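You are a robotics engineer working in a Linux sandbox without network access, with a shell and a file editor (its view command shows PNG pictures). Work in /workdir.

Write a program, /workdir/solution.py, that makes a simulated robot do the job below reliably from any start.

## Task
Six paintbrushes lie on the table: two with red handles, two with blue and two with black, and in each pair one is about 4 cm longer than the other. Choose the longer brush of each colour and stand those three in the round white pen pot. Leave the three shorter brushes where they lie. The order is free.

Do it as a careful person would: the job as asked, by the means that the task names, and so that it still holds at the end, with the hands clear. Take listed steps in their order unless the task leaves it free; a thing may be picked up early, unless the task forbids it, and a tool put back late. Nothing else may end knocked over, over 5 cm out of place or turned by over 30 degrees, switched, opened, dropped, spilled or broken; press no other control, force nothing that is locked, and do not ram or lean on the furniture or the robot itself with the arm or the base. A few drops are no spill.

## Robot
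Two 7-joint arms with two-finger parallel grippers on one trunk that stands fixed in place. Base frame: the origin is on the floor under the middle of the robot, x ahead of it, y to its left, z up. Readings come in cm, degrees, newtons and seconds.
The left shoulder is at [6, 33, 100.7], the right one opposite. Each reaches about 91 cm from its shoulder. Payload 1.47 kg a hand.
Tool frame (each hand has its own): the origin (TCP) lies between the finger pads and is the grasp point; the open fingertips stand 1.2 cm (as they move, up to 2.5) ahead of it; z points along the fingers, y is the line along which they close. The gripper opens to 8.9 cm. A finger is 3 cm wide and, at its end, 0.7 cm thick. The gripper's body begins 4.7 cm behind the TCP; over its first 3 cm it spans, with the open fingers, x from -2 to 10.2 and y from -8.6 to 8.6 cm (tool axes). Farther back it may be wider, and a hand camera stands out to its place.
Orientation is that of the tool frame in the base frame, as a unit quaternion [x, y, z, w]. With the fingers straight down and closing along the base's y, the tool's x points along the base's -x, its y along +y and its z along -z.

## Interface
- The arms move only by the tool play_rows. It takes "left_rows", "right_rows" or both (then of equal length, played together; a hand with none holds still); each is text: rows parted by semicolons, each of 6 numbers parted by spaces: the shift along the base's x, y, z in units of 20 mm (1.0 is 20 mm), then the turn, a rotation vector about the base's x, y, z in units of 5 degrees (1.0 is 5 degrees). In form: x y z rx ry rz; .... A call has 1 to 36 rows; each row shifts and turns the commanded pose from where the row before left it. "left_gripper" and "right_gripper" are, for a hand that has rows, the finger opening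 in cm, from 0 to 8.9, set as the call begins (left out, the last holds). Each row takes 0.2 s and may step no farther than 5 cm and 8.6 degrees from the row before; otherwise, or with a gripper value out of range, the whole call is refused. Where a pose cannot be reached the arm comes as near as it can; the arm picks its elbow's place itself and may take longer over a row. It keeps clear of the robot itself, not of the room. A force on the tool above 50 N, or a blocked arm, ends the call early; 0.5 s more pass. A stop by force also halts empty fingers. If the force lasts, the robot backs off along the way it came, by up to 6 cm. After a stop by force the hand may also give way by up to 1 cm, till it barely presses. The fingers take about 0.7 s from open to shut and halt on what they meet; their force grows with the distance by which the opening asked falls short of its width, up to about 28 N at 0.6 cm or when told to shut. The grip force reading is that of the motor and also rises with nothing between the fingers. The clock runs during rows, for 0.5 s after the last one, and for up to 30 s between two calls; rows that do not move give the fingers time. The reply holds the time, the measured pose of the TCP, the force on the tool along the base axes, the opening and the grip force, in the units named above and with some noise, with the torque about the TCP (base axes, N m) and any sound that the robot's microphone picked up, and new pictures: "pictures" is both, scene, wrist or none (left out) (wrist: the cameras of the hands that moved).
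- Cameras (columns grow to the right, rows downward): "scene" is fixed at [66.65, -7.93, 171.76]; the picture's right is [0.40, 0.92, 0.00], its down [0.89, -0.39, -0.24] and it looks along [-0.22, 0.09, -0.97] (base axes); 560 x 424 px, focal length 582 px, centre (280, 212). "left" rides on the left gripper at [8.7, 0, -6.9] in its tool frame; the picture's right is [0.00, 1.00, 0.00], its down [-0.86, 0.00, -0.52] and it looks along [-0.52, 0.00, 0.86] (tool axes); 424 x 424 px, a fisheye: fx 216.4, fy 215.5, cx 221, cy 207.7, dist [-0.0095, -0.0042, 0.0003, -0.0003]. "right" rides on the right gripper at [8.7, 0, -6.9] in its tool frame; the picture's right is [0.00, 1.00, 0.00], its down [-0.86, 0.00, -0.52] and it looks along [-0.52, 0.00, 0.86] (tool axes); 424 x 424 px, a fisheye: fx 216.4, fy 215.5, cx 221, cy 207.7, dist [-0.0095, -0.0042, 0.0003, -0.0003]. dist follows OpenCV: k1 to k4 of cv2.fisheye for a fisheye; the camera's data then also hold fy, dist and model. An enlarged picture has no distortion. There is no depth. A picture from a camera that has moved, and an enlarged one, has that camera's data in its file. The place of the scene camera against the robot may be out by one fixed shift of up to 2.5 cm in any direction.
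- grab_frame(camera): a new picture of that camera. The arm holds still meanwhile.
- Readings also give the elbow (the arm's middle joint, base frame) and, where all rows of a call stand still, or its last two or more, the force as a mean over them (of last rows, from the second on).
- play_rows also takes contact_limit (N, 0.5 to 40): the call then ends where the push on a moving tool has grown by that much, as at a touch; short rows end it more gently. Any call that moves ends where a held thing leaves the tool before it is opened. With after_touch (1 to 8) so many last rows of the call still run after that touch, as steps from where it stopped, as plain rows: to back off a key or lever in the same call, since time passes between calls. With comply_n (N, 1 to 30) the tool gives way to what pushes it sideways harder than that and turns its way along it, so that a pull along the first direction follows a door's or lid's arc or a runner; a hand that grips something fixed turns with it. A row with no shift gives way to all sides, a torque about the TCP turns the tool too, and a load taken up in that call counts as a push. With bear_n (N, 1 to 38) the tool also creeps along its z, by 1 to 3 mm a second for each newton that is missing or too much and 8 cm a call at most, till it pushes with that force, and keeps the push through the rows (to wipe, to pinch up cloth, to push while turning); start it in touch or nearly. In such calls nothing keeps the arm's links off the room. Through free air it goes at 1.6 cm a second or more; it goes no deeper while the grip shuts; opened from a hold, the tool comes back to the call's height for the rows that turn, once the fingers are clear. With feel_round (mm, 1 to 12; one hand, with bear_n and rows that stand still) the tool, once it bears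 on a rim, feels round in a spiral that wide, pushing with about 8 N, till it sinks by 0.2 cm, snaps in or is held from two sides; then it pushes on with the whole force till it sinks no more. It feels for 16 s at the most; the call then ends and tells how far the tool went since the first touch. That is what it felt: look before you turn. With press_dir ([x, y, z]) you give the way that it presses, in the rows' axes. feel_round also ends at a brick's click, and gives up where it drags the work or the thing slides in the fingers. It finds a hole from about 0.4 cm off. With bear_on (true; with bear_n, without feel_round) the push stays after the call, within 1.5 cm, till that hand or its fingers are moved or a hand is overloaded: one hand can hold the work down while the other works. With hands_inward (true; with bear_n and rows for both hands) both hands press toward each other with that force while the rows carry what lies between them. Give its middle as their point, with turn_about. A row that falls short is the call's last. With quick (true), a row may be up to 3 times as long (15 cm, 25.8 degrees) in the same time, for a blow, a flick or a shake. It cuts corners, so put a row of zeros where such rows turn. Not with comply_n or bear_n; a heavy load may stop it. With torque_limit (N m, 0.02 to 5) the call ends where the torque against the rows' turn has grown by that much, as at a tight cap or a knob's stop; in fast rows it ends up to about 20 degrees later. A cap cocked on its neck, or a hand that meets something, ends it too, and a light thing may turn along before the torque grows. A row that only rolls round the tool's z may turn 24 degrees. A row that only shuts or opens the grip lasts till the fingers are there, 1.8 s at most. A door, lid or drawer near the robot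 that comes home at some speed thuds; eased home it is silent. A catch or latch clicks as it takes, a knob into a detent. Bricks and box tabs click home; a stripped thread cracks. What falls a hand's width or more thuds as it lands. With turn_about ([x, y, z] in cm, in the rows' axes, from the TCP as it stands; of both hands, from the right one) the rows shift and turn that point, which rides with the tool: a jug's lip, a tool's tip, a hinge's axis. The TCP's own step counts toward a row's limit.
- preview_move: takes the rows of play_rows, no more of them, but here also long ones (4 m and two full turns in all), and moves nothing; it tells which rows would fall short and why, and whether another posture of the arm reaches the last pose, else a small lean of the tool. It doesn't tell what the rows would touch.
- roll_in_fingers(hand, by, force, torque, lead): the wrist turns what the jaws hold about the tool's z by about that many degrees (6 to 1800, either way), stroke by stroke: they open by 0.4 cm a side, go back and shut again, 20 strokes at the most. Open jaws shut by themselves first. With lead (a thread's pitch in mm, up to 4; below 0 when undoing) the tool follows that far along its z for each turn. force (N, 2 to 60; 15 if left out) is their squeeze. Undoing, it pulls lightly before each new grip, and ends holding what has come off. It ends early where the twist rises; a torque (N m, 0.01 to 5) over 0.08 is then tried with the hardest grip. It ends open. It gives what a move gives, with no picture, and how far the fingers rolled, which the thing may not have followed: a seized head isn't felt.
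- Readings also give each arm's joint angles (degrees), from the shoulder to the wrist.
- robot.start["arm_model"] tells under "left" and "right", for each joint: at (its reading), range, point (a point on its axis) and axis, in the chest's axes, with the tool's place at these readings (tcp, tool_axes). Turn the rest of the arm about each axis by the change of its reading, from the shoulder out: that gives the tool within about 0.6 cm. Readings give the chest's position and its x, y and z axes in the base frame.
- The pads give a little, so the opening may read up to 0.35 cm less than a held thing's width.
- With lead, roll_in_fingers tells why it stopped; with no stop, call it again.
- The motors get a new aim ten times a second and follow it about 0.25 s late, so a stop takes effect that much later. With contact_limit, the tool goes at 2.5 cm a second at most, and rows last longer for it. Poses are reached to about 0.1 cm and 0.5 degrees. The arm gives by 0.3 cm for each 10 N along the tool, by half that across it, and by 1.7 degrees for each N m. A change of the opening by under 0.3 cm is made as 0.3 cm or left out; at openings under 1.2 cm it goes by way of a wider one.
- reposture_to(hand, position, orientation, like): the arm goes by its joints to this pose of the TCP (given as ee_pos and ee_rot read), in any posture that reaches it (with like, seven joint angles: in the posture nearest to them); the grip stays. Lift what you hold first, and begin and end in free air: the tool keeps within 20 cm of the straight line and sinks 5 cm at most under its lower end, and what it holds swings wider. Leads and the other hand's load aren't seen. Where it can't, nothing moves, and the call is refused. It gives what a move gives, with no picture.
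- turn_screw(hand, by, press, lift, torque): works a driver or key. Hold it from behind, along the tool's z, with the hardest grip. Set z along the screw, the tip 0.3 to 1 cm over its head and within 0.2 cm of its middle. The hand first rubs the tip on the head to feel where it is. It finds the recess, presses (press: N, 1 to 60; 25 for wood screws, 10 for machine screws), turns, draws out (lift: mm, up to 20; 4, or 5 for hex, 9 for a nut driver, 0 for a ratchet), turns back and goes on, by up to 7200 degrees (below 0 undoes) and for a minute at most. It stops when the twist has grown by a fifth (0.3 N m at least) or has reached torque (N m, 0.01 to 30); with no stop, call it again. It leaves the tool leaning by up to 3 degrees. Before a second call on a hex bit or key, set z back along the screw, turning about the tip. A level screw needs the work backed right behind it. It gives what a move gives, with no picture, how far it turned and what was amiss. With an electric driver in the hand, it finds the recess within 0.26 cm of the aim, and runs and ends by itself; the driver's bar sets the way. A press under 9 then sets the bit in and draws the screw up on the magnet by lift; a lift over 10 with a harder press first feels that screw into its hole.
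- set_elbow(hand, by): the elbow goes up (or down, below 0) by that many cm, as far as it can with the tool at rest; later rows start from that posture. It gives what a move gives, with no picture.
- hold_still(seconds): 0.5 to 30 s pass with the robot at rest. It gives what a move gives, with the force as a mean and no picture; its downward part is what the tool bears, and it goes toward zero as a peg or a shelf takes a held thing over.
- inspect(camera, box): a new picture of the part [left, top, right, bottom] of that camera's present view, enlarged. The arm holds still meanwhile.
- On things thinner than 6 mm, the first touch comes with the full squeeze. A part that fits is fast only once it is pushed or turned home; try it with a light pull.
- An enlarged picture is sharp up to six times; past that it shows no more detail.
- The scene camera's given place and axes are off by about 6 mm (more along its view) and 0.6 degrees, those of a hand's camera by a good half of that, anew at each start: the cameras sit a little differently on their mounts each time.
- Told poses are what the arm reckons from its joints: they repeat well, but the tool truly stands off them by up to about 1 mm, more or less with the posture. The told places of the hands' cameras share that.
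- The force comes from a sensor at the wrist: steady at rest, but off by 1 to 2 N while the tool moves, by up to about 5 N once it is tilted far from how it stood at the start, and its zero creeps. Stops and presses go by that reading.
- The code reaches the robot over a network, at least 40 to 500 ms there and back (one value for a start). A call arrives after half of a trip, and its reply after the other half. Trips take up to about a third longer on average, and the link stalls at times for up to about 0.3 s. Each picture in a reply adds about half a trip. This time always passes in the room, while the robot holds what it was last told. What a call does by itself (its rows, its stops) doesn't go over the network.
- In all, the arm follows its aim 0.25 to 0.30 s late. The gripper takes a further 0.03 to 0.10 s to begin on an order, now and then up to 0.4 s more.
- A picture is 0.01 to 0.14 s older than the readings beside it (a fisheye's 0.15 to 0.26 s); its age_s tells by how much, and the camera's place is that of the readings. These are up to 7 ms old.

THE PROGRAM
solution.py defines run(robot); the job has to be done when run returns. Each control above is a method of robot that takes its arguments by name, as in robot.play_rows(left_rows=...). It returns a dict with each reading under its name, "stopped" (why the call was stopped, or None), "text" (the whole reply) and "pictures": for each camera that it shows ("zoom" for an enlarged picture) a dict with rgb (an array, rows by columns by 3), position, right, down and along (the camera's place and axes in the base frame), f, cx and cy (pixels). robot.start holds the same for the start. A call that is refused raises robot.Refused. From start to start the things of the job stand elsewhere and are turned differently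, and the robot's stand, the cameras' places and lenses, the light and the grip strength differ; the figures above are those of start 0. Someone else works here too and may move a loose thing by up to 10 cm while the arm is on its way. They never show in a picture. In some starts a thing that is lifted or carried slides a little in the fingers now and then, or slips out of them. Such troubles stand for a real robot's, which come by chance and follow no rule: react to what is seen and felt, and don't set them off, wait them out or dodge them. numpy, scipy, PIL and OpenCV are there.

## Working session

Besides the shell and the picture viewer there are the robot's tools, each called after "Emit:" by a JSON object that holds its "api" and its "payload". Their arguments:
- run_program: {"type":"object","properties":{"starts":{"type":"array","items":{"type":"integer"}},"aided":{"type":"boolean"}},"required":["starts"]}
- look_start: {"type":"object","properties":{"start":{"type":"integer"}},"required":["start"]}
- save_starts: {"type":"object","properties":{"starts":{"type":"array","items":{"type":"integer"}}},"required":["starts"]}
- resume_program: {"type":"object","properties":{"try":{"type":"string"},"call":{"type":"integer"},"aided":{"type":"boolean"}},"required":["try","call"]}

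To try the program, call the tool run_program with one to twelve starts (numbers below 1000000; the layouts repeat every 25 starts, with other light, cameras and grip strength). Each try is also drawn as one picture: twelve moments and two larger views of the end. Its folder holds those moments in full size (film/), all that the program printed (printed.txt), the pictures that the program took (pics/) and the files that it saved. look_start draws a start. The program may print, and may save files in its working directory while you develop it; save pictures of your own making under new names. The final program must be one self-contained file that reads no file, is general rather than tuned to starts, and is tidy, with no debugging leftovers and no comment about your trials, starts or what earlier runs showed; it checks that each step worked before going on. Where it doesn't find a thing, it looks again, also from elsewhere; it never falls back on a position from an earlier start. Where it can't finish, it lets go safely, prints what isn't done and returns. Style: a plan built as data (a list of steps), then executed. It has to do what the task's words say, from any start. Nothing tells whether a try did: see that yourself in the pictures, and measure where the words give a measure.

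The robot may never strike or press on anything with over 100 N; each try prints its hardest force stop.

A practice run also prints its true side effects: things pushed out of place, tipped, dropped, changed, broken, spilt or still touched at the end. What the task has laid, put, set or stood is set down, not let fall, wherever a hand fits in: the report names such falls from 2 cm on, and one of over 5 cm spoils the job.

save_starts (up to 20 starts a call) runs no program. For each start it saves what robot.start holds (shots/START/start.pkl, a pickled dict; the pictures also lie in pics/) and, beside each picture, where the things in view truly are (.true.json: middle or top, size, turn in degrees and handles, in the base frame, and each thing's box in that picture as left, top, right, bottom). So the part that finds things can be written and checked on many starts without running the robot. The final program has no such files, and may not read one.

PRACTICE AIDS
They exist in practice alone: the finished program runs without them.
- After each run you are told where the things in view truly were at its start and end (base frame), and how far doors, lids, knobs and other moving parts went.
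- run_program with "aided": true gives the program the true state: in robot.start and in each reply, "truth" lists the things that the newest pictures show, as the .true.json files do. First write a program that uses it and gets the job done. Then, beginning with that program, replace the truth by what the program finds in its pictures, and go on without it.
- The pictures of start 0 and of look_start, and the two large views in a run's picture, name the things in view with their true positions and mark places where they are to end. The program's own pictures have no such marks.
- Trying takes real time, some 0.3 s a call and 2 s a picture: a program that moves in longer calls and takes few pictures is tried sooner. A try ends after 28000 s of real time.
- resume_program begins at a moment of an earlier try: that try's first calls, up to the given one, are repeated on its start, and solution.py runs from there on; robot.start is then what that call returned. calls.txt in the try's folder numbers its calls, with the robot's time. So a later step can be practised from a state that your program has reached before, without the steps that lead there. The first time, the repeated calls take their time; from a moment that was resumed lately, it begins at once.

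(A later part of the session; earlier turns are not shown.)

```bash
cd /workdir && cat dev/c_find.py
```

```text
# ---------------------------------------------------------------- finding things

def tints(rgb):
    """How strongly each colour looks like a red or blue handle or like bristles, and how light it is."""
    r, g, b = np.moveaxis(np.log(rgb + 0.3), -1, 0)
    return {"red": r - g - 1.5 * np.maximum(g - b, 0.0), "blue": np.minimum(b - g, b - r),
            "tuft": np.minimum(np.minimum(r - b, 4.0 * (g - b)), 4.0 * (r - g)),
            "light": np.log(rgb.mean(axis=-1) + 0.15)}


def slender(values, step):
    """Keeps of a map only what stands out and is no wider than a brush."""
    size = int(1.7 / step) | 1
    return cv2.morphologyEx(cv2.GaussianBlur(values, (0, 0), 0.9), cv2.MORPH_TOPHAT,
                            cv2.getStructuringElement(cv2.MORPH_ELLIPSE, (size, size)))


def main_axis(points, weights=None):
    centre = np.average(points, axis=0, weights=weights)
    return centre, np.linalg.eigh(np.cov(points.T, aweights=weights))[1][:, -1]


def strip(origin, way, along, across, normal=UP):
    """A grid of points that runs back from `origin` against `way`."""
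    return origin - along[:, None, None] * way + across[None, :, None] * unit(np.cross(normal, way))


def measure_tuft(sight, centre, way, within, normal=UP):
    """The tip and the root of the bristles whose middle is `within` (along, across) of `centre`, or None."""
    step = 0.04
    along, across = (np.arange(-reach, reach, step) for reach in (within[0] + 2.2, within[1] + 1.6))
    grid = strip(centre, way, along, across, normal)
    rgb, seen = sight.sample(grid)
    tuft = slender(tints(rgb)["tuft"], step)
    core = cv2.GaussianBlur(tuft, (0, 0), sigmaX=1.5, sigmaY=6.0)
    core *= (np.abs(along)[:, None] < within[0]) & (np.abs(across) < within[1])
    peak = np.unravel_index(np.argmax(core), core.shape)
    labels, _ = ndimage.label(tuft > 0.4 * core[peak])
    blob = labels == labels[peak]
    if core[peak] < 0.07 or not labels[peak] or not seen[ndimage.binary_dilation(blob, iterations=3)].all():
        return None
    if not 0.1 < blob.sum() * step ** 2 < 3.5:
        return None
    middle, axis = main_axis(grid[blob])
    axis *= np.sign(axis @ way)
    low, high = np.percentile((grid[blob] - middle) @ axis, [0.7, 100])
    return (middle + high * axis, middle + low * axis) if 0.7 < high - low < 4.5 else None


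def coloured_handles(grid, strength):
    """Straight runs of a handle's colour: the thick end of each and the way toward it."""
    points, weights = grid[strength > 0.11], strength[strength > 0.11]
    for _ in range(8):
        if len(points) < 120:
            return
        normals = heading(np.arange(0.0, 180.0, 1.5))
        bins = np.round((points - grid[0, 0]) @ normals.T / 0.1).astype(int) + 1500
        votes = ndimage.gaussian_filter1d([np.bincount(b, minlength=3000) * 1.0 for b in bins.T], 2.5, axis=1)
        angle, offset = np.unravel_index(np.argmax(votes), votes.shape)
        near, way = np.abs(bins[:, angle] - offset) <= 6, np.cross(UP, normals[angle])
        for _ in range(3):
            order = np.flatnonzero(near)[np.argsort(points[near] @ way)]
            run = max(np.split(order, np.flatnonzero(np.diff(points[order] @ way) > 0.8) + 1), key=len)
            if len(run) < 10:
                break
            centre, way = main_axis(points[run], weights[run])
            near = np.abs((points - centre) @ np.cross(UP, way)) < 0.65
        else:
            along = (points[run] - centre) @ way
            if np.ptp(along) > 4.0:
                yield from sorted([(centre + along.max() * way, way), (centre + along.min() * way, -way)],
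                                  key=lambda end: np.linalg.norm(end[0] - centre))
        points, weights = np.delete(points, run, axis=0), np.delete(weights, run)


def handle_end(along, evidence):
    """Where the evidence for a handle gives out."""
    return along[np.argmax(np.cumsum(evidence))]


def trace_coloured(sight, colour, neck, way):
    """The brush whose red or blue handle begins at `neck`, or None if no ferrule and bristles follow it."""
    sight.enlarge([neck, neck + 7.0 * way], 1.5)
    tuft = measure_tuft(sight, neck + 4.3 * way, way, (1.5, 0.4))
    if tuft is None or (tuft[1] - neck) @ way < 1.5:
        return None
    head = (tuft[0] - neck) @ way
    tip, along = neck + head * way, np.arange(head, LONGEST_BRUSH, 0.05)
    rgb, _ = sight.sample(strip(tip, way, along, np.array([-0.1, 0.0, 0.1])))
    strength = tints(rgb)[colour].max(axis=1)
    length = handle_end(along, np.clip(strength / np.median(strength[:120]) - 0.33, -0.2, 0.2))
    return Brush(colour, tip, way, length, np.linalg.norm(tuft[0] - tuft[1]))


def roughness(sight, tip, way, along, across):
    """How much a strip's lightness changes lengthwise: much on the table's grain, little on a handle."""
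    rgb, seen = sight.sample(strip(tip, way, along, across))
    slope = np.abs(ndimage.gaussian_filter(tints(rgb)["light"], (1.6, 0.7), order=(1, 0)))
    rough = np.log(ndimage.gaussian_filter(slope, (3.0, 0.5)) + 0.003)
    return rough * ndimage.minimum_filter1d(seen.all(axis=1), 15)[:, None]


def smoother_core(rough, across, width):
    """Along a strip, by how much its middle is smoother than both its sides."""
    core = rough[:, np.abs(across) < width].mean(axis=1)
    sides = [ndimage.uniform_filter1d(rough[:, side * across > 0.6].mean(axis=1), 30) for side in (-1, 1)]
    return (np.minimum(*sides) - core) * (core != 0.0)


def trace_black(sight, centre, way):
    """The brush with a black handle behind the bristles at `centre`, or None."""
    sight.enlarge([centre], 4.0)
    tuft = measure_tuft(sight, centre, way, (0.8, 0.5))
    if tuft is None:
        return None
    size, middle = np.linalg.norm(tuft[0] - tuft[1]), np.mean(tuft, axis=0)
    along, across = np.arange(6.0, LONGEST_BRUSH, 0.05), np.arange(-1.2, 1.21, 0.05)
    stout = along < 17.5
    doubt = 3.0 + 12.0 / size ** 2
    ways = heading(bearing(tuft[0] - tuft[1]) + np.add.outer([0, 180], np.arange(-doubt, doubt, 0.8)).ravel())
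    way = max(ways, key=lambda w: smoother_core(roughness(sight, middle + size / 2 * w, w, along[stout], across),
                                                across, 0.27).mean())
    tip = middle + size / 2 * way
    rgb, _ = sight.sample(strip(tip, way, along[stout], across[22:27]))
    if np.ptp(np.log(np.median(rgb, axis=(0, 1)) + 0.3)) > 0.13:
        return None
    for ends in ((6.0, 16.0), (15.0, LONGEST_BRUSH)):
        sight.enlarge(tip - np.outer(ends, way), 1.3)
    side = np.cross(UP, way)
    lines = [(tip + a * side, unit(way + (a - b) / 18.0 * side))
             for a, b in product((-0.1, 0.0, 0.1), np.arange(-0.4, 0.41, 0.05))]
    tip, way = max(lines, key=lambda line: np.maximum(smoother_core(roughness(sight, *line, along, across),
                                                                    across, 0.17), 0.0).sum())
    rough = roughness(sight, tip, way, along, across)
    contrast = smoother_core(rough, across, 0.07)
    level = np.median(contrast[stout])
    light = ndimage.gaussian_filter1d(tints(sight.sample(strip(tip, way, along, across))[0])["light"], 2.0, axis=0)
    core = np.abs(across) < 0.12
    shade = np.median(light[:, np.abs(across) > 0.4], axis=1) - light[:, core].mean(axis=1)
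    broken = rough[:, core].min(axis=1) - np.median(rough[stout][:, core])
    evidence = (np.clip(contrast / max(level, 0.1) - 0.3, -0.4, 0.4) + np.clip(shade - 0.25, 0.0, 0.4)
                - np.clip(broken - 0.9, 0.0, 1.0))
    length = handle_end(along, evidence) + 0.3
    return Brush("black", tip, way, length, size) if level > 0.4 and length > 14.0 else None


def find_brushes(sight, area, table):
    """The brushes that lie on the table in an area and are seen from end to end."""
    step, z = 0.1, table.z + 0.35
    sight.cover(area, z)
    grid = level_grid(area, z, step)
    maps, found = tints(sight.sample(grid)[0]), []

    def is_new(point):
        return all(brush.distance(point) > 0.5 for brush in found)

    for colour in ("red", "blue"):
        for neck, way in coloured_handles(grid, slender(maps[colour], step)):
            if is_new(neck - 2.0 * way):
                found += filter(None, [trace_coloured(sight, colour, neck, way)])
    tufts = slender(maps["tuft"], step)
    labels, count = ndimage.label(tufts > 0.16)
    masses = ndimage.sum(tufts, labels, range(1, count + 1)) * step ** 2
    for index in np.argsort(-masses)[:14]:
        if 0.06 < masses[index] < 3.0:
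            centre, way = main_axis(grid[labels == index + 1], tufts[labels == index + 1] ** 2)
            if is_new(centre):
                found += filter(None, [trace_black(sight, centre, way)])
    return [brush for brush in found if sight.sample(brush.point(np.array([[brush.length + 1.0]])))[1].all()]


def find_clutter(sight, area, table):
    """Points of an area where something broad, or the floor, shows in place of the table."""
    grid = level_grid(area, table.z, 0.4)
    rgb, _ = sight.sample(grid)
    odd = (np.ptp(np.log(rgb + 0.1), axis=-1) > 0.35) | (rgb.mean(axis=-1) > 1.7)
    return grid[::3, ::3][ndimage.binary_opening(odd, iterations=2)[::3, ::3]]


def find_pot(sight, area, table):
    """The middle of the pot's foot in an area, or None: a light ring, and a light disc straight below it."""
    step, pad = 0.1, 52
    wide = [(low - pad * step, high + pad * step) for low, high in area]
    grids = [level_grid(wide, table.z + z, step) for z in (POT_HEIGHT - 0.2, POT_FLOOR)]
    rim, foot = (np.where(seen, cv2.GaussianBlur(tints(rgb)["light"], (0, 0), 0.7), np.nan)
                 for rgb, seen in map(sight.sample, grids))

    def at(image, offset):
        i, j = pad + np.round(offset[:2] / step).astype(int)
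        return image[i:i + image.shape[0] - 2 * pad, j:j + image.shape[1] - 2 * pad]

    ring, disc, ways = 0.0, 0.0, heading(np.arange(0.0, 360.0, 6.0))
    for way in ways:
        inside, wire, outside = (at(rim, (POT_RADIUS - POT_WALL / 2 + d) * way) for d in (-0.55, 0.0, 0.55))
        ring += np.nan_to_num(np.tanh((wire - inside) / 0.15) + np.tanh((wire - outside) / 0.15)) / 2
        inside, outside = (at(foot, (POT_RADIUS + d) * way) for d in (-0.6, 0.7))
        disc += np.nan_to_num(np.tanh((inside - outside) / 0.15))
    score = cv2.GaussianBlur((0.7 * ring + 0.3 * disc) / len(ways), (0, 0), 0.7)
    i, j = np.unravel_index(np.argmax(score), score.shape)
    return grids[1][i + pad, j + pad] - POT_FLOOR * UP if score[i, j] > 0.4 else None


def find_standing(sights, pot, brush):
    """The brush as it leans in the pot, or None: the pose whose bristles and handle all pictures confirm."""
    feet = level_grid(around((0, 0), 3.6), POT_FLOOR, 0.4).reshape(-1, 3)
    feet = feet[np.linalg.norm(feet[:, :2], axis=1) < 3.7]
    feet = np.concatenate([feet + lift * UP for lift in (0.0, 1.0, 2.0)])
    rests = np.concatenate([radius * heading(np.arange(0.0, 360.0, 3.0)) for radius in (3.4, 3.1, 2.7, 2.2)])
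    ways = unit(rests[:, None] + POT_HEIGHT * UP - feet).reshape(-1, 3)
    tips = pot + np.tile(feet, (len(rests), 1)) + brush.length * ways

    def evidence(sight, kind, from_tip):
        points = tips[:, None] - from_tip[:, None] * ways[:, None]
        aside = 0.75 * unit(np.cross(ways[:, None], points - sight.whole.eye.at))
        (rgb, seen), *sides = (sight.sample(points + k * aside) for k in (0, -1, 1))
        middle, sides = tints(rgb), [tints(colours) for colours, _ in sides]
        if kind == "black":
            values = (np.mean([side["light"] for side in sides], axis=0) - middle["light"]) / 0.3
            values = np.minimum(values, 2.0 - np.ptp(np.log(rgb + 0.3), axis=-1) / 0.08)
        else:
            values = (middle[kind] - np.maximum(np.min([side[kind] for side in sides], axis=0), 0.0)) / 0.25
        return np.where(seen, np.clip(values, -0.3, 1.0), 0.2).mean(axis=1)

    for sight in sights:
        tufts = (tips - 0.6 * brush.tuft * ways)
        strength = np.concatenate([tints(sight.sample(part[:, None])[0])["tuft"][:, 0]
                                   for part in np.array_split(tufts, len(tufts) // 30000 + 1)])
        tips, ways = tips[strength > 0.15], ways[strength > 0.15]
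        if not len(tips):
            return None
    tips, ways = tips[:30000], ways[:30000]
    tuft = np.min([evidence(s, "tuft", brush.tuft * np.linspace(0.15, 0.95, 7)) for s in sights], axis=0)
    handle = np.mean([evidence(s, brush.colour, np.linspace(6.5, brush.length - 0.5, 24)) for s in sights], axis=0)
    best = np.argmax(tuft + handle)
    print("   standing?", brush.colour, len(tips), round(tuft[best], 2), round(handle[best], 2))  # DEV
    return replace(brush, tip=tips[best], way=ways[best]) if tuft[best] > 0.45 and handle[best] > 0.35 else None
```

```bash
cd /workdir && cat dev/d_chain.py dev/harness.py
```

```text
# ---------------------------------------------------------------- arms

class Chain:
    """The kinematics of one arm."""

    def __init__(self, start, hand):
        model = start["arm_model"][hand]
        chest = Pose(np.array(start["chest position"]), np.array(start["chest axes"]).T)
        self.zero = np.array(model["at"])
        self.low, self.high = np.array(model["range"]).T + [[8.0], [-8.0]]
        self.low[3] = 36.0  # the elbow stays a little bent
        self.points = chest.to_base(model["point"])
        self.hinges = unit(model["axis"]) @ chest.axes.T
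        self.tool = Pose(chest.to_base(model["tcp"]), chest.axes @ np.array(model["tool_axes"]).T)
        self.shoulder = self.points[0]

    def forward(self, joints):
        """The tool's pose, and a point on each joint's axis and its direction."""
        turn, shift, points, hinges = np.eye(3), np.zeros(3), [], []
        for point, hinge, angle in zip(self.points, self.hinges, joints - self.zero):
            points.append(turn @ point + shift)
            hinges.append(turn @ hinge)
            turn = turn @ spin(hinge, angle)
            shift = points[-1] - turn @ point
        return Pose(turn @ self.tool.at + shift, turn @ self.tool.axes), np.array(points), np.array(hinges)

    def solve(self, goal, near=None):
        """Joint angles for a pose, near given ones or else with the elbow up; None if it is out of reach."""
        joints = np.clip(self.plain_posture(goal) if near is None else near, self.low, self.high)
        for step in range(30):
            pose, points, hinges = self.forward(joints)
            miss = np.r_[(goal.at - pose.at) / 30.0, Rotation.from_matrix(goal.axes @ pose.axes.T).as_rotvec()]
            easing = near is None and step < 8
            if not easing and np.abs(miss).max() < 1e-3:
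                return joints
            ease = -0.3 * easing * np.radians(joints) * [0, 0, 1, 0, 0.3, 0, 0.1]
            jacobian = np.c_[np.cross(hinges, pose.at - points) / 30.0, hinges].T
            for _ in range(2):
                change = ease + jacobian.T @ np.linalg.solve(jacobian @ jacobian.T + 2e-3 * np.eye(6),
                                                             miss - jacobian @ ease)
                jacobian = jacobian * np.where(change > 0, joints < self.high, joints > self.low)
            joints = np.clip(joints + np.degrees(change) / max(1.0, np.abs(change).max() / 0.4), self.low, self.high)
        return None

    def plain_posture(self, goal):
        sense, azimuth = np.sign(self.hinges[0, 2]), bearing(goal.at - self.shoulder)
        pitch = np.arcsin(np.clip(goal.axes[2, 0], -1.0, 1.0))
        yaw = wrap(bearing(goal.axes[:, 1]) + 90.0 - azimuth)
        return np.array([sense * azimuth, 25.0, 0.0, 100.0, 0.0, 55.0 - np.degrees(pitch) * np.cos(np.radians(yaw)),
                         -sense * yaw * np.cos(pitch)])


def hand_balls(opening):
    """The hand as balls (x, y, z, radius) in the tool's frame."""
    half = opening / 2
    finger = [(x, half + 0.35, z, 0.35) for x in (-1.15, -0.4, 0.4, 1.15) for z in (FINGERTIP - 0.35, 1.4)]
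    finger += [(x, half + 0.85, z, 0.85) for x in (-0.65, 0.65) for z in (0.5, -0.8, -2.1)]
    finger += [(0, half + 1.8, -3.5, 1.5), (0, half + 4.6, -5.3, 1.5), (0, 3, -7, 2.4), (0, 3, -10, 2.5),
               (0, 2.2, -13, 3.2)]
    body = [(0, 0, -7, 2.4), (0, 0, -10, 2.6), (0, 0, -17, 4.8), (0, 0, -23, 5.0),
            (9.2, 0, -8, 2.4), (6.5, 0, -11, 1.8), (3.5, 0, -13, 1.8)]
    return np.r_[finger, np.multiply(finger, [1, -1, 1, 1]), body]


def placed(balls, pose):
    return np.c_[pose.to_base(balls[:, :3]), balls[:, 3]]


def balls_at(points, radius):
    return np.c_[points, np.full(len(points), radius)]


def ball_gap(first, second):
    return np.min(cdist(first[:, :3], second[:, :3]) - first[:, 3:] - second[:, 3])


class Arm:
    """One arm: its readings, its moves and the brush that it holds (`held`, in the tool's frame)."""

    def __init__(self, robot, hand):
        self.robot, self.hand, self.chain = robot, hand, Chain(robot.start, hand)
        self.side = np.sign(self.chain.shoulder[1])
        self.mount, self.held = np.zeros(6), None
        self.read(robot.start)

    def read(self, reply):
        """Takes the readings from a reply; returns why the call was stopped, if it was."""
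        self.pose = Pose(np.array(reply[f"{self.hand}_ee_pos"], float),
                         Rotation.from_quat(reply[f"{self.hand}_ee_rot"]).as_matrix())
        self.joints = np.array(reply[f"{self.hand}_joint angles"], float)
        self.gap = reply[f"{self.hand}_finger_gap"]
        if self.held is not None and self.gap < 0.15:
            colour, self.held = self.held.colour, None
            raise Setback(f"the {colour} brush has slipped out of the fingers")
        return reply["stopped"]

    def balls(self, joints=None):
        """The arm, its hand and its load as balls."""
        pose, points, _ = self.chain.forward(self.joints if joints is None else joints)
        parts = [placed(hand_balls(self.gap), pose), balls_at(np.linspace(points[1], points[3], 5), 7.0),
                 balls_at(np.linspace(points[3], points[5], 7), 7.0)]
        if self.held is not None:
            parts.append(balls_at(self.held.moved(pose).points(), HANDLE_RADIUS))
        return np.concatenate(parts)

    def play(self, rows, **options):
        text = ";".join(" ".join(f"{value:.5f}" for value in row) for row in rows)
        return self.read(self.robot.play_rows(**{f"{self.hand}_rows": text}, **options))

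    def set_fingers(self, opening):
        self.play(np.zeros((4, 6)), **{f"{self.hand}_gripper": opening})

    def pause(self, seconds=0.5):
        self.read(self.robot.hold_still(seconds=seconds))

    def slide(self, goal, pace=1.2, **options):
        """Moves straight to a pose, `pace` cm a row; returns why it was stopped, if it was."""
        shift = goal.at - self.pose.at
        turn = Rotation.from_matrix(goal.axes @ self.pose.axes.T).as_rotvec(degrees=True)
        count = int(np.clip(np.ceil(max(np.linalg.norm(shift) / pace, np.linalg.norm(turn) / 4.0)), 1, 36))
        return self.play([np.r_[shift / 2.0, turn / 5.0] / count] * count, **options)

    def swing(self, joints):
        """Moves by the joints, in pieces short enough to stay on the straight way between the postures."""
        count = int(np.abs(joints - self.joints)[:6].max() // 60.0) + 1
        for posture in np.linspace(self.joints, joints, count + 1)[1:]:
            goal = self.chain.forward(posture)[0]
            stopped = self.read(self.robot.reposture_to(
                hand=self.hand, position=goal.at.tolist(), like=posture.tolist(),
                orientation=Rotation.from_matrix(goal.axes).as_quat().tolist()))
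            if stopped or np.linalg.norm(self.pose.at - goal.at) > 1.5:
                self.pause()
                raise Setback(f"the {self.hand} arm didn't arrive ({stopped})")


_run = run
class _Spy:
    def __init__(s, robot):
        s.r = robot; s.start = robot.start; s.Refused = robot.Refused; s.last = robot.start; s.prev = {}
    def __getattr__(s, name):
        def call(**kw):
            r = getattr(s.r, name)(**kw)
            if 'time' in r:
                s.last = r
                h = kw.get('hand') or ('left' if 'left_rows' in kw else 'right')
                odd = name == 'reposture_to' and np.abs(np.array(kw['like']) - r[h + '_joint angles'])[[1, 3, 4, 5, 6]].max() > 8
                _log('      .', r['time'], name[:6], h[0], r[h + '_ee_pos'], r[h + '_finger_gap'], r[h + '_contact_force'], np.round(r[h + '_joint angles']).astype(int).tolist(), (r['stopped'] or '')[:110], 'ODD %s' % np.round(kw['like']) if odd else '')
            if name == 'grab_frame':
                for t in r.get('truth', []):
                    if t['name'] == 'art brush' and t['centre'][2] > 77:
                        w = heading(t['yaw']) * np.cos(np.radians(t['tilt'])) + UP * np.sin(np.radians(t['tilt']))
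                        msg = None
                        for h in HANDS:
                            p = Pose(np.array(s.last[h + '_ee_pos']), Rotation.from_quat(s.last[h + '_ee_rot']).as_matrix())
                            if s.last[h + '_finger_gap'] < 1.3 and np.linalg.norm(p.to_local(t['centre']) - [-3.6, 0, 2]) < 6:
                                msg = ('inhand', p.to_local(t['centre']).round(1).tolist(), (w @ p.axes).round(2).tolist())
                        key = (tuple(t['centre']), t['yaw'])
                        if key not in s.prev: _log('    T', t['centre'], t['yaw'], t['tilt'], t['foot_top_z'], *(msg or ()))
                        s.prev[key] = 1
            return r
        return call
_lines = []
def _log(*a): _lines.append(' '.join(str(x) for x in a))
def run(robot):
    import builtins, time, traceback
    global print
    print = _log; t = time.process_time()
    try: _run(_Spy(robot))
    except Exception: _log('CRASH', traceback.format_exc())
    open('log.txt', 'w').write('\n'.join(_lines) + '\n')
    builtins.print(' | '.join(l[:400] for l in _lines if l.startswith(('setback', 'done', 'not done', 'CRASH')))[-700:], '| cpu %d' % (time.process_time() - t))
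    _lines.clear()
```

```bash
cd /workdir && cat dev/e_plan.py
```

```text
# ---------------------------------------------------------------- what is known, and the choices made from it

@dataclass
class Scene:
    table: Table = None
    pot: np.ndarray = None                          # the middle of its foot
    clutter: np.ndarray = field(default_factory=lambda: np.zeros((1, 3)))
    wanted: dict = field(default_factory=dict)      # by colour: the longer brushes as first measured
    shorter: dict = field(default_factory=dict)
    lying: dict = field(default_factory=dict)       # those of the longer ones that lie on the table
    standing: dict = field(default_factory=dict)    # and those that stand in the pot

    def is_wanted(self, brush):
        """Whether a brush is more like the longer one of its colour than like the shorter one."""
        def unlike(other):
            return min(abs(brush.length - other.length) / 4.0, 0.8) + abs(brush.tuft - other.tuft)
        partner = self.shorter.get(brush.colour)
        return brush.colour in self.wanted and unlike(self.wanted[brush.colour]) < (unlike(partner) if partner else 0.9)

    def gap_to_pot(self, balls):
        """The free room between balls and the pot with what stands in it."""
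        offset = balls[:, :3] - self.pot
        out, over = np.linalg.norm(offset[:, :2], axis=1) - POT_RADIUS, offset[:, 2] - POT_HEIGHT
        gap = np.hypot(np.maximum(out, 0.0), np.maximum(over, 0.0)) - balls[:, 3]
        return min(gap.min(), self.gap_to_brushes(balls, self.standing.values()))

    def gap_to_lying(self, balls, but):
        others = [brush for colour, brush in self.lying.items() if colour != but]
        return self.gap_to_brushes(balls, others + list(self.shorter.values()))

    def gap_overall(self, balls):
        over_table = np.min(balls[:, 2] - balls[:, 3]) - self.table.z - 2.0
        return over_table if self.pot is None else min(over_table, self.gap_to_pot(balls))

    @staticmethod
    def gap_to_brushes(balls, brushes):
        return min((np.min(brush.distance(balls[:, :3]) - balls[:, 3]) - HANDLE_RADIUS for brush in brushes),
                   default=np.inf)


@dataclass
class Grasp:
    pose: Pose          # with the fingertips on the table
    opening: float
    cost: float


@dataclass
class Seat:
    """How a brush is to lean in the pot: its foot's place from the pot's, and its direction."""
    foot: np.ndarray
    way: np.ndarray
    cost: float

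    def pose(self, pot, held, depth=1.0):
        """The tool's pose on the way in: from over the pot's mouth (depth 0) to seated (depth 1)."""
        rest = self.foot + self.way * (POT_HEIGHT - self.foot[2]) / self.way[2]
        over = 0.5 * (self.foot + rest) * [0.8, 0.8, 0.0] + (POT_HEIGHT + 2.0) * UP
        pitch = np.degrees(np.arcsin(self.way[2]) + np.arctan2(held.way[2], held.way[0]))
        axes = tool_axes(bearing(self.way), pitch)
        return Pose(pot + over + depth * (self.foot - over) - axes @ held.foot, axes)


def shortfall(value, wish):
    return max(0.0, wish - value)


def choose_grasp(scene, arm, brush, for_pot):
    """The plainest grasp in reach, or None. One for the pot is near the ferrule, with the camera over the bristles."""
    places = {7.6: 0.0, 6.9: 0.4, 8.6: 0.5}
    if not for_pot:
        places.update({10.5: 0.8, 13.0: 1.5, 15.5: 2.5, 4.6: 3.0})
    grasps = []
    for place, pitch, roll, turn in product(places, (0, 8, -8, 16, -16, 25, -25, 35, -35), (0, 4, -4, 9, -9),
                                            (0,) if for_pot else (0, 180)):
        axes = spin(brush.way, roll) @ tool_axes(bearing(brush.way) + turn, pitch)
        pose = Pose(brush.point(place) - axes @ [-1.2 * np.sign(pitch), 0.0, FINGERTIP - 0.35], axes)
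        for opening in (2.4, 1.7):
            balls = placed(hand_balls(opening), pose)
            room = scene.gap_to_pot(balls)
            cost = (places[place] + (pitch / 16.0) ** 2 + abs(pitch) / 20.0 + (roll / 5.5) ** 2 + turn / 150.0
                    + (2.4 - opening) / 2.0 + shortfall(room, 2.0)
                    + 6.0 * shortfall(scene.gap_to_lying(balls, brush.colour), 0.4))
            if room > 0.7:
                grasps.append(Grasp(pose, opening, cost))
    for grasp in sorted(grasps, key=lambda g: g.cost):
        postures = (arm.chain.solve(grasp.pose.shifted(height * UP)) for height in (HOVER, 0.0))
        if all(joints is not None and scene.gap_to_pot(arm.balls(joints)) > 0.5 for joints in postures):
            return grasp
    return None


def choose_seat(scene, arm, held):
    """The seat in reach that lets the brush fall least and keeps clear of the others, or None."""
    reach = POT_RADIUS - POT_WALL - HANDLE_RADIUS - 0.4
    ahead = bearing(scene.pot - arm.chain.shoulder)
    later = [placed(hand_balls(2.4), Pose(brush.point(7.6) + (FINGERTIP + lift) * UP, tool_axes(bearing(brush.way))))
             for colour, brush in scene.lying.items() if colour != held.colour for lift in (0.0, HOVER, 2 * HOVER)]
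    hand, others, seats = hand_balls(RELEASE), scene.standing.values(), []
    for turn, aside, back, lift in product(range(-75, 76, 15), (0.0, -0.7, 0.7, -1.3, 1.3, -1.9, 1.9),
                                           (1.0, 0.55, 0.1), (0.25, 1.0, 2.0)):
        lean, half = heading(ahead + float(turn)), np.sqrt(reach ** 2 - aside ** 2)
        middle = aside * np.cross(UP, lean)
        foot = middle - back * half * lean + (POT_FLOOR + lift) * UP
        seat = Seat(foot, unit(middle + half * lean + POT_HEIGHT * UP - foot), 0.0)
        poses = [seat.pose(scene.pot, held, depth) for depth in (1.0, 0.85, 0.7, 0.5, 0.25, 0.0)]
        room = scene.gap_to_pot(np.concatenate([placed(hand, pose) for pose in poses]))
        if room < 0.15:
            continue
        slid = unit((2 * half + 1.0) * lean + (POT_HEIGHT - POT_FLOOR) * UP)
        settled = replace(held, way=slid,
                          tip=scene.pot + middle - (half + 0.6) * lean + POT_FLOOR * UP + held.length * slid)
        shaft = balls_at(np.concatenate([held.moved(pose).points(40) for pose in poses]), 0.35)
        at_rest = balls_at(settled.points(40), 0.35)
        fall = lift + held.length / 2 * (seat.way[2] - 0.8)
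        seat.cost = (fall + 3.0 * shortfall(1.6, fall) + (turn / 55.0) ** 2 + 3.0 * shortfall(room, 0.9)
                     + 3.0 * shortfall(scene.gap_to_brushes(shaft, others), 0.3)
                     + 2.0 * shortfall(scene.gap_to_brushes(at_rest, others), 0.0)
                     + 0.5 * max((shortfall(ball_gap(at_rest, balls), 4.0) for balls in later), default=0.0))
        seats.append(seat)
    for seat in sorted(seats, key=lambda s: s.cost)[:250]:
        if all(arm.chain.solve(seat.pose(scene.pot, held, depth).shifted(heading(ahead))) is not None
               for depth in (0.0, 1.0)):
            return seat
    return None


def choose_spot(scene, arm, held, taker):
    """The tool's pose for laying the held brush on a free spot where the arm `taker` gets at it well, or None."""
    pitch = np.degrees(np.arctan2(held.way[2], abs(held.way[0]))) * np.sign(held.way[0])
    pinch = held.point((held.tip - [0.0, 0.0, FINGERTIP]) @ held.way)
    edge, spots = scene.table.area[0, 0], []
    for x, y, yaw in product(np.arange(edge + 5.0, edge + 26.0, 3.0), np.arange(-30.0, 31.0, 3.0), range(0, 360, 30)):
        axes = tool_axes(yaw, pitch)
        pose = Pose(np.array([x, y, scene.table.z + HANDLE_RADIUS]) - axes @ pinch, axes)
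        brush = held.moved(pose)
        regrasp = Pose(brush.point(7.6) + FINGERTIP * UP, tool_axes(bearing(brush.way)))
        shaft = balls_at(brush.points(12), HANDLE_RADIUS)
        hands = np.concatenate([shaft] + [placed(hand_balls(2.4), p) for p in (pose, regrasp)])
        room, beside = scene.gap_to_pot(hands), scene.gap_to_lying(shaft, held.colour)
        inside = shaft[:, 0].min() - edge
        if room > 1.5 and beside > 1.5 and inside > 1.0:
            stretch = np.linalg.norm((regrasp.at - taker.chain.shoulder)[:2])
            spots.append((shortfall(room, 7.0) + shortfall(beside, 4.0) + shortfall(inside, 6.0)
                          + shortfall(cdist(shaft[:, :3], scene.clutter).min(), 3.0) + shortfall(66.0, stretch)
                          + abs(wrap(bearing(brush.way) - bearing(scene.pot - taker.chain.shoulder))) / 150.0
                          + np.linalg.norm(pose.at - arm.pose.at) / 40.0, pose))
    for _, pose in sorted(spots, key=lambda spot: spot[0]):
        if all(arm.chain.solve(pose.shifted(height * UP)) is not None for height in (HOVER + 2.0, 0.0)):
            return pose
    return None


def choose_route(scene, arm, other, goal):
    """The lowest clear way to a posture, as a list of postures, or None."""
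    obstacle = other.balls()

    def room(joints):
        balls = arm.balls(joints)
        return min(scene.gap_overall(balls), ball_gap(balls, obstacle) - 2.0)

    def raised(joints, height):
        pose = arm.chain.forward(joints)[0]
        rise = scene.table.z + height - pose.at[2]
        if rise < 2.0:
            return []
        inward = unit((arm.chain.shoulder - pose.at) * [1, 1, 0])
        postures = (arm.chain.solve(pose.shifted(rise * UP + pull * inward), joints) for pull in range(0, 25, 3))
        return next(([posture] for posture in postures if posture is not None), [])

    need = min(2.0, room(arm.joints) - 0.2, room(goal) - 0.2)
    for first, second in sorted(product((0, 15, 22, 29, 36, 44), repeat=2), key=sum):
        route = [arm.joints] + raised(arm.joints, first) + raised(goal, second) + [goal]
        if all(room(joints) >= need for a, b in zip(route, route[1:])
               for joints in np.linspace(a, b, int(np.abs((a - b) * [1, 1, 1, 1, 0.6, 0.6, 0.3]).max() / 1.5) + 2)):
            return route[1:]
    return None


# ---------------------------------------------------------------- the steps

class Job:
    """The robot, what it knows of the table, and the steps that plans are made of."""

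    def __init__(self, robot):
        self.robot, self.scene = robot, Scene()
        self.arms = {hand: Arm(robot, hand) for hand in HANDS}

    def other(self, arm):
        return next(other for other in self.arms.values() if other is not arm)

    def nearest_arm(self, point):
        return min(self.arms.values(), key=lambda arm: np.linalg.norm(arm.chain.shoulder - point))

    def travel(self, arm, pose):
        """Takes the tool to a pose by a clear way."""
        goal = arm.chain.solve(pose)
        if goal is not None and np.abs(goal - arm.joints).max() < 0.5:
            return
        route = None if goal is None else choose_route(self.scene, arm, self.other(arm), goal)
        if route is None:
            raise Setback(f"the {arm.hand} arm finds no clear way")
        for joints in route:
            arm.swing(joints)

    def park(self, arm):
        """Takes the hand back to its own side, from where its camera overlooks the table."""
        at = arm.chain.shoulder * [1, 1, 0] + [32.0, 9.0 * arm.side, self.scene.table.z + 38.0]
        if np.linalg.norm(at - arm.pose.at) > 1.0:
            self.travel(arm, Pose(at, tool_axes(-45.0 * arm.side, 35.0)))

    def sight(self, arm):
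        return Sight(self.robot, arm.hand, arm.mount, self.scene.table)

    def look_at(self, arm, target, yaws, height, back=0.0):
        """A sight of a point on the table from `height` over it and `back` before it, or from as near as may be."""
        inward, obstacle = unit((arm.chain.shoulder - target) * [1, 1, 0]), self.other(arm).balls()
        for rise, pull, yaw in sorted(product((0, 5, 11), range(0, 40, 3), yaws), key=lambda c: 2 * c[0] + c[1]):
            eye = target + (height + rise) * UP - back * heading(yaw) + pull * inward
            axes = tool_axes(yaw, np.degrees(np.arctan2((target - eye) @ heading(yaw), height + rise)) + 3.0)
            pose = Pose(eye - axes @ CAMERA, axes)
            joints = arm.chain.solve(pose)
            if joints is None:
                continue
            balls, gaze = arm.balls(joints), balls_at(np.linspace(eye, target + 6.0 * UP, 20), 4.0)
            if self.scene.gap_overall(balls) > 2.5 and ball_gap(balls, obstacle) > 6.0 and ball_gap(gaze, obstacle) > 0:
                self.travel(arm, pose)
                return self.sight(arm)
        raise Setback(f"the {arm.hand} hand finds no place to look from")

    def sweep(self):
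        """Looks over the table from one place after the other; yields the brushes seen from each."""
        scene, edge = self.scene, self.scene.table.area[0, 0]
        for (depth, y, height), arm in product(((14, 22, 40), (24, 20, 36), (10, 3, 34), (12, 38, 32), (26, 2, 32),
                                                (8, 22, 28), (24, 38, 32)), self.arms.values()):
            target = np.array([edge + depth, y * arm.side, scene.table.z])
            if abs(self.other(arm).pose.at[1] - target[1]) < 36.0:
                self.park(self.other(arm))
            sight = self.look_at(arm, target, [0.0], height)
            area = around(target, 0.6 * height)[0], around(target, height)[1]
            if scene.pot is None:
                rough = find_pot(sight, area, scene.table)
                scene.pot = None if rough is None else self.spot_pot(sight, rough, 2.0)
            scene.clutter = np.r_[scene.clutter, find_clutter(sight, area, scene.table)]
            yield find_brushes(sight, area, scene.table)

    def spot_pot(self, sight, near, within):
        sight.enlarge([near, near + POT_HEIGHT * UP], POT_RADIUS + within + 1.0)
        return find_pot(sight, around(near, within), self.scene.table)

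    def pot_has_moved(self, sight, slack):
        """Looks for the pot, and takes its new place if that is more than `slack` from the known one."""
        scene = self.scene
        pot = self.spot_pot(sight, scene.pot, 2.5)
        if pot is None:
            pot = self.spot_pot(sight, scene.pot, 13.0)
        if pot is None:
            raise Setback("the pot isn't where it was")
        shift = pot - scene.pot
        print("   pot", pot.round(2), sight.hand)  # DEV
        if np.linalg.norm(shift) <= slack:
            return False
        scene.pot = pot
        scene.standing = {colour: replace(brush, tip=brush.tip + shift) for colour, brush in scene.standing.items()}
        return np.linalg.norm(shift) > 1.0

    def note(self, brushes):
        """Takes the places of brushes that were seen lying."""
        scene = self.scene
        for brush in sorted(brushes, key=lambda b: b.length):
            print("   seen", brush.colour, brush.middle.round(2), round(bearing(brush.way), 1), round(brush.length, 1), round(brush.tuft, 2))  # DEV
            if scene.is_wanted(brush) and brush.colour not in scene.standing:
                scene.lying[brush.colour] = replace(brush, length=scene.wanted[brush.colour].length)

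    def see_tuft(self, arm, brush, within, normal):
        """The tip and root of a brush's bristles, close before the camera: as expected where they are out of view."""
        sight, ends = self.sight(arm), brush.point(np.array([0.0, brush.tuft]))
        if not sight.sample(brush.point(np.array([[-1.0, brush.tuft + 0.5]])))[1].all():
            return ends
        sight.enlarge(ends, within[0] + 0.5)
        return measure_tuft(sight, ends.mean(axis=0), brush.way, within, normal)

    def check_hold(self, arm):
        """Sees how the brush sits in the fingers now."""
        brush = arm.held.moved(arm.pose)
        ends = self.see_tuft(arm, brush, (3.5, 0.8), np.cross(brush.way, arm.pose.axes[:, 1]))
        if ends is None:
            arm.pause()
            raise Setback(f"the {brush.colour} brush has shifted in the fingers")
        slid = (np.mean(ends, axis=0) - brush.point(brush.tuft / 2)) @ brush.way
        print("   hold slid", round(slid, 2), "tuft", round(np.linalg.norm(ends[0] - ends[1]), 2), round(brush.tuft, 2), "gap", arm.gap, arm.held.middle.round(2))  # DEV
        arm.held = replace(arm.held, tip=arm.held.tip + slid * arm.held.way)

    def touch_down(self, arm, pose, force):
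        """Lowers the fingertips till they touch the table."""
        if not arm.slide(pose.shifted(0.7 * UP), 0.4, contact_limit=force):
            arm.slide(pose.shifted(-0.5 * UP), 0.08, contact_limit=force)
        return arm.pose.at[2] - pose.at[2] < 0.6

    def calibrate(self):
        """Step: finds the table's height and how the hands' cameras sit on their mounts."""
        pictures, level = [], self.arms["left"].chain.shoulder[2]
        for arm in self.arms.values():
            arm.set_fingers(2.4)
        for (x, y, z, yaw, pitch), arm in product(((60, 26, 4, -140, 0), (54, 24, 7, -25, 50), (55, 22, 7, 0, 5)),
                                                  self.arms.values()):
            arm.swing(arm.chain.solve(Pose(np.array([x, y * arm.side, level + z]), tool_axes(yaw * arm.side, pitch))))
            pictures.append((arm.hand, self.robot.grab_frame(camera=arm.hand)["pictures"][arm.hand]))
        self.scene.table, mounts = calibrate(pictures, level - 27.0)
        for hand, arm in self.arms.items():
            arm.mount = mounts[hand]

    def compare(self):
        """Step: finds the pot and the six brushes, and picks out the longer one of each colour."""
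        scene, sightings, pairs = self.scene, [], {}
        for brushes in self.sweep():
            for brush in brushes:
                same = [s for s in sightings if s[-1].colour == brush.colour and np.linalg.norm(s[-1].tip - brush.tip) < 1.5]
                if same:
                    same[0].append(brush)
                else:
                    sightings.append([brush])
            known = [sorted(same, key=lambda b: b.length)[len(same) // 2] for same in sightings]
            for colour in COLOURS:
                fitting = [(a, b) for a, b in product(known, known)
                           if a.colour == b.colour == colour and abs(a.length - b.length - LONGER_BY) < 1.5]
                if fitting:
                    pairs[colour] = min(fitting, key=lambda pair: abs(pair[0].length - pair[1].length - LONGER_BY))
            if len(pairs) == len(COLOURS) and scene.pot is not None:
                break
        if not pairs or scene.pot is None:
            raise Setback("the pot or the brushes weren't found")
        usual = np.median([longer.length for longer, _ in pairs.values()])
        for colour in COLOURS:
            if colour in pairs:
                scene.wanted[colour], scene.shorter[colour] = pairs[colour]
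                print(f"{colour}: {pairs[colour][0].length:.1f} and {pairs[colour][1].length:.1f} cm long")
            else:
                scene.wanted.update({colour: b for b in known if b.colour == colour and abs(b.length - usual) < 1.2})
        scene.lying = dict(scene.wanted)

    def search(self):
        """Step: finds again whatever has been lost from sight."""
        scene = self.scene
        if scene.pot is not None:
            self.review()
        if scene.pot is not None and not self.missing():
            return
        pot_was_lost = scene.pot is None
        for brushes in self.sweep():
            self.note(brushes)
            if scene.pot is not None and (pot_was_lost or not self.missing()):
                return
        raise Setback("not found: " + ", ".join(self.missing() or ["the pot"]))

    def missing(self):
        held = [arm.held.colour for arm in self.arms.values() if arm.held is not None]
        return [colour for colour in self.scene.wanted
                if colour not in [*self.scene.lying, *self.scene.standing, *held]]

    def fetch(self, hand, colour, for_pot):
        """Step: picks the longer brush of a colour off the table."""
        scene, arm = self.scene, self.arms[hand]
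        self.park(self.other(arm))
        brush = scene.lying[colour]
        sight = self.look_at(arm, brush.middle, [bearing(brush.way)], 28.0)
        del scene.lying[colour]
        self.note(find_brushes(sight, around(brush.middle, 14.5), scene.table))
        if colour not in scene.lying:
            raise Setback(f"the {colour} brush isn't where it was")
        brush = scene.lying[colour]
        if np.linalg.norm(brush.middle - scene.pot) < 42.0:
            self.pot_has_moved(self.sight(self.other(arm)), 1.5)
        grasp = choose_grasp(scene, arm, brush, for_pot)
        if grasp is None:
            raise Setback(f"the {hand} hand doesn't get at the {colour} brush")
        if abs(arm.gap - grasp.opening) > 0.3:
            arm.set_fingers(grasp.opening)
        pose = grasp.pose
        self.travel(arm, pose.shifted(HOVER * UP))
        for height in (1.4, 0.0):
            ends = self.see_tuft(arm, brush, (1.0, 0.8), UP)
            if ends is None or unit(ends[0] - ends[1]) @ brush.way < np.cos(np.radians(6.0)):
                raise Setback(f"the {colour} brush has moved")
            shift = np.mean(ends, axis=0) - brush.point(brush.tuft / 2)
            print("   tuft shift", shift.round(2), "cost", round(grasp.cost, 2))  # DEV
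            pose, brush = pose.shifted(shift), replace(brush, tip=brush.tip + shift)
            if height:
                clear = not arm.slide(pose.shifted(height * UP), 0.5, contact_limit=5.0)
            else:
                clear = self.touch_down(arm, pose, 4.0)
            if not clear:
                raise Setback(f"the {hand} hand met something over the {colour} brush")
        print("   touch", (arm.pose.at - pose.at).round(2))  # DEV
        arm.set_fingers(0.0)
        if not 0.25 < arm.gap < 1.25:
            raise Setback(f"the fingers didn't close on the {colour} brush")
        held = brush.moved(arm.pose.inverse())
        arm.held = replace(held, tip=held.tip * [1, 0, 1], way=unit(held.way * [1, 0, 1]))
        del scene.lying[colour]
        arm.slide(arm.pose.shifted(HOVER * UP), 0.8)
        self.check_hold(arm)

    def lay_down(self, hand):
        """Step: lays the held brush where the arm next to the pot can take it."""
        scene, arm = self.scene, self.arms[hand]
        self.park(self.other(arm))
        pose = choose_spot(scene, arm, arm.held, self.nearest_arm(scene.pot))
        if pose is None:
            raise Setback("there is no free spot on the table")
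        self.travel(arm, pose.shifted(HOVER * UP))
        if not any(self.touch_down(arm, pose, force) for force in (4.0, 8.0, 12.0)):
            raise Setback(f"the {arm.held.colour} brush doesn't come down on the table")
        brush, arm.held = arm.held.moved(pose), None
        scene.lying[brush.colour] = brush
        arm.set_fingers(2.4)
        arm.slide(arm.pose.shifted(HOVER * UP))

    def stand(self, hand):
        """Step: sets the held brush on the pot's floor, leaning at the rim, while the other hand watches the pot."""
        scene, arm = self.scene, self.arms[hand]
        watcher = self.other(arm)
        for _ in range(4):
            seat = choose_seat(scene, arm, arm.held)
            if seat is None:
                raise Setback(f"the {hand} hand can't stand the {arm.held.colour} brush as it holds it")
            print("   seat", seat.foot.round(1), round(bearing(seat.way)), round(np.degrees(np.arccos(seat.way[2]))), round(seat.cost, 2))  # DEV
            planned = arm.held
            self.travel(arm, seat.pose(scene.pot, arm.held, 0.0))
            ahead = bearing(scene.pot - watcher.chain.shoulder)
            sight = self.look_at(watcher, scene.pot, ahead - watcher.side * np.array([15.0, 30.0, 0.0, 50.0, 70.0, -20.0]),
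                                 42.0, 30.0)
            self.check_hold(arm)
            if not self.pot_has_moved(sight, 0.3) and np.linalg.norm(arm.held.foot - planned.foot) < 0.6:
                break
        else:
            raise Setback("the pot or the brush doesn't keep still")
        arm.slide(seat.pose(scene.pot, arm.held, 0.0))
        for depth, pace in ((0.3, 0.4), (0.9, 0.5), (1.0, 0.15)):
            goal = seat.pose(scene.pot, arm.held, depth)
            stopped = arm.slide(goal, pace, contact_limit=3.0)
            if np.linalg.norm(arm.pose.at - seat.pose(scene.pot, arm.held).at) < 1.0:
                break
            if stopped or np.linalg.norm(arm.pose.at - goal.at) > 0.6:
                raise Setback(f"the {arm.held.colour} brush doesn't go into the pot freely")
            self.check_hold(arm)
            if depth < 0.5 and self.pot_has_moved(self.sight(watcher), 1.0):
                raise Setback("the pot has moved")
        brush, arm.held = arm.held.moved(arm.pose), None
        scene.standing[brush.colour] = brush
        arm.set_fingers(RELEASE)
        arm.slide(arm.pose.shifted(-HOVER * arm.pose.axes[:, 2]), 0.8)

    def review(self):
        """Step: sees from above and from aside which brushes stand in the pot."""
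        scene = self.scene
        arm = self.nearest_arm(scene.pot)
        for parked in sorted(self.arms.values(), key=lambda a: -a.pose.at[2]):
            if parked is not arm:
                self.park(parked)
        ahead, sights = bearing(scene.pot - arm.chain.shoulder), []
        expected, found = [colour for colour in scene.wanted if colour not in scene.lying], {}
        for turn, back in ((0.0, 2.0), (10.0, 20.0), (-40.0, 16.0), (45.0, 14.0)):
            sights.append(self.look_at(arm, scene.pot, [ahead + turn], 45.0, back))
            if len(sights) == 1:
                self.pot_has_moved(sights[0], 0.0)
            sights[-1].enlarge([scene.pot + 17.0 * UP], 12.0)
            for colour, earlier in product(expected, sights[:-1]):
                found[colour] = found.get(colour) or find_standing([earlier, sights[-1]], scene.pot, scene.wanted[colour])
            if all(found.get(colour) for colour in expected):
                break
        scene.standing = {colour: brush for colour, brush in found.items() if brush}
        for b in scene.standing.values(): print("   stands", b.colour, b.middle.round(1), round(bearing(b.way)), round(np.degrees(np.arcsin(b.way[2]))), (b.foot - scene.pot).round(1))  # DEV

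    def back_off(self):
        """Step: after a setback, takes each hand straight up from the table or out of the pot."""
        scene = self.scene
        for arm in self.arms.values():
            arm.pause(1.0)
            if arm.held is None and arm.gap < 1.5:
                arm.set_fingers(RELEASE)
            rise = scene.table.z + FINGERTIP + HOVER - arm.pose.at[2]
            if arm.held is not None:
                foot = arm.held.moved(arm.pose).foot - scene.pot
                if np.linalg.norm(foot[:2]) < POT_RADIUS + 2.0:
                    rise = max(rise, POT_HEIGHT + 2.0 - foot[2])
            if rise > 1.0:
                arm.slide(arm.pose.shifted(rise * UP), 0.8)

    def withdraw(self):
        """Step: takes both hands clear of the table."""
        for arm in sorted(self.arms.values(), key=lambda a: -a.pose.at[2]):
            self.park(arm)


# ---------------------------------------------------------------- the plan

def steps_for(job, colour):
    """The steps that bring one brush into the pot: with one hand, or by way of a better spot on the table."""
    scene, brush, ways = job.scene, job.scene.lying[colour], []
    taker = job.nearest_arm(scene.pot).hand
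    for hand, arm in job.arms.items():
        grasp = choose_grasp(scene, arm, brush, True)
        seat = grasp and choose_seat(scene, arm, brush.moved(grasp.pose.inverse()))
        if seat:
            ways.append((grasp.cost + seat.cost + 0.3 * (hand != taker), [("fetch", hand, colour, True), ("stand", hand)]))
        grasp = choose_grasp(scene, arm, brush, False)
        if grasp:
            ways.append((grasp.cost + 4.0, [("fetch", hand, colour, False), ("lay_down", hand),
                                            ("fetch", taker, colour, True), ("stand", taker)]))
    return min(ways)[1] + [("review",)] if ways else []


def make_plan(job):
    """The list of steps for what can be done now, going by what is known; empty if there is nothing."""
    scene = job.scene
    if scene.table is None:
        return [("calibrate",), ("compare",)]
    if not scene.wanted:
        return [("compare",)]
    for hand, arm in job.arms.items():
        if arm.held is not None:
            return [("lay_down", hand)]
    if scene.pot is None or job.missing():
        return [("search",)]
    order = sorted(scene.lying, key=lambda colour: np.linalg.norm(scene.lying[colour].point(4.0) - scene.pot))
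    return [step for colour in order for step in steps_for(job, colour)]


def execute(job, plan):
    """Runs the steps in turn; False as soon as one of them fails."""
    for name, *arguments in plan:
        print(name, *arguments)
        try:
            getattr(job, name)(*arguments)
        except (Setback, job.robot.Refused) as reason:
            print("setback:", reason)
            return False
    return True


def run(robot):
    job = Job(robot)
    for _ in range(MOST_PLANS):
        plan = make_plan(job)
        if not plan:
            break
        if not execute(job, plan) and job.scene.table is not None:
            execute(job, [("back_off",)])
    if job.scene.table is not None:
        execute(job, [("lay_down", hand) for hand, arm in job.arms.items() if arm.held is not None] + [("withdraw",)])
    left = [colour for colour in COLOURS if colour not in job.scene.standing]
    print("not done: no longer " + ", ".join(left) + " brush was seen standing in the pot" if left
          else "done: the three longer brushes stand in the pot")
```

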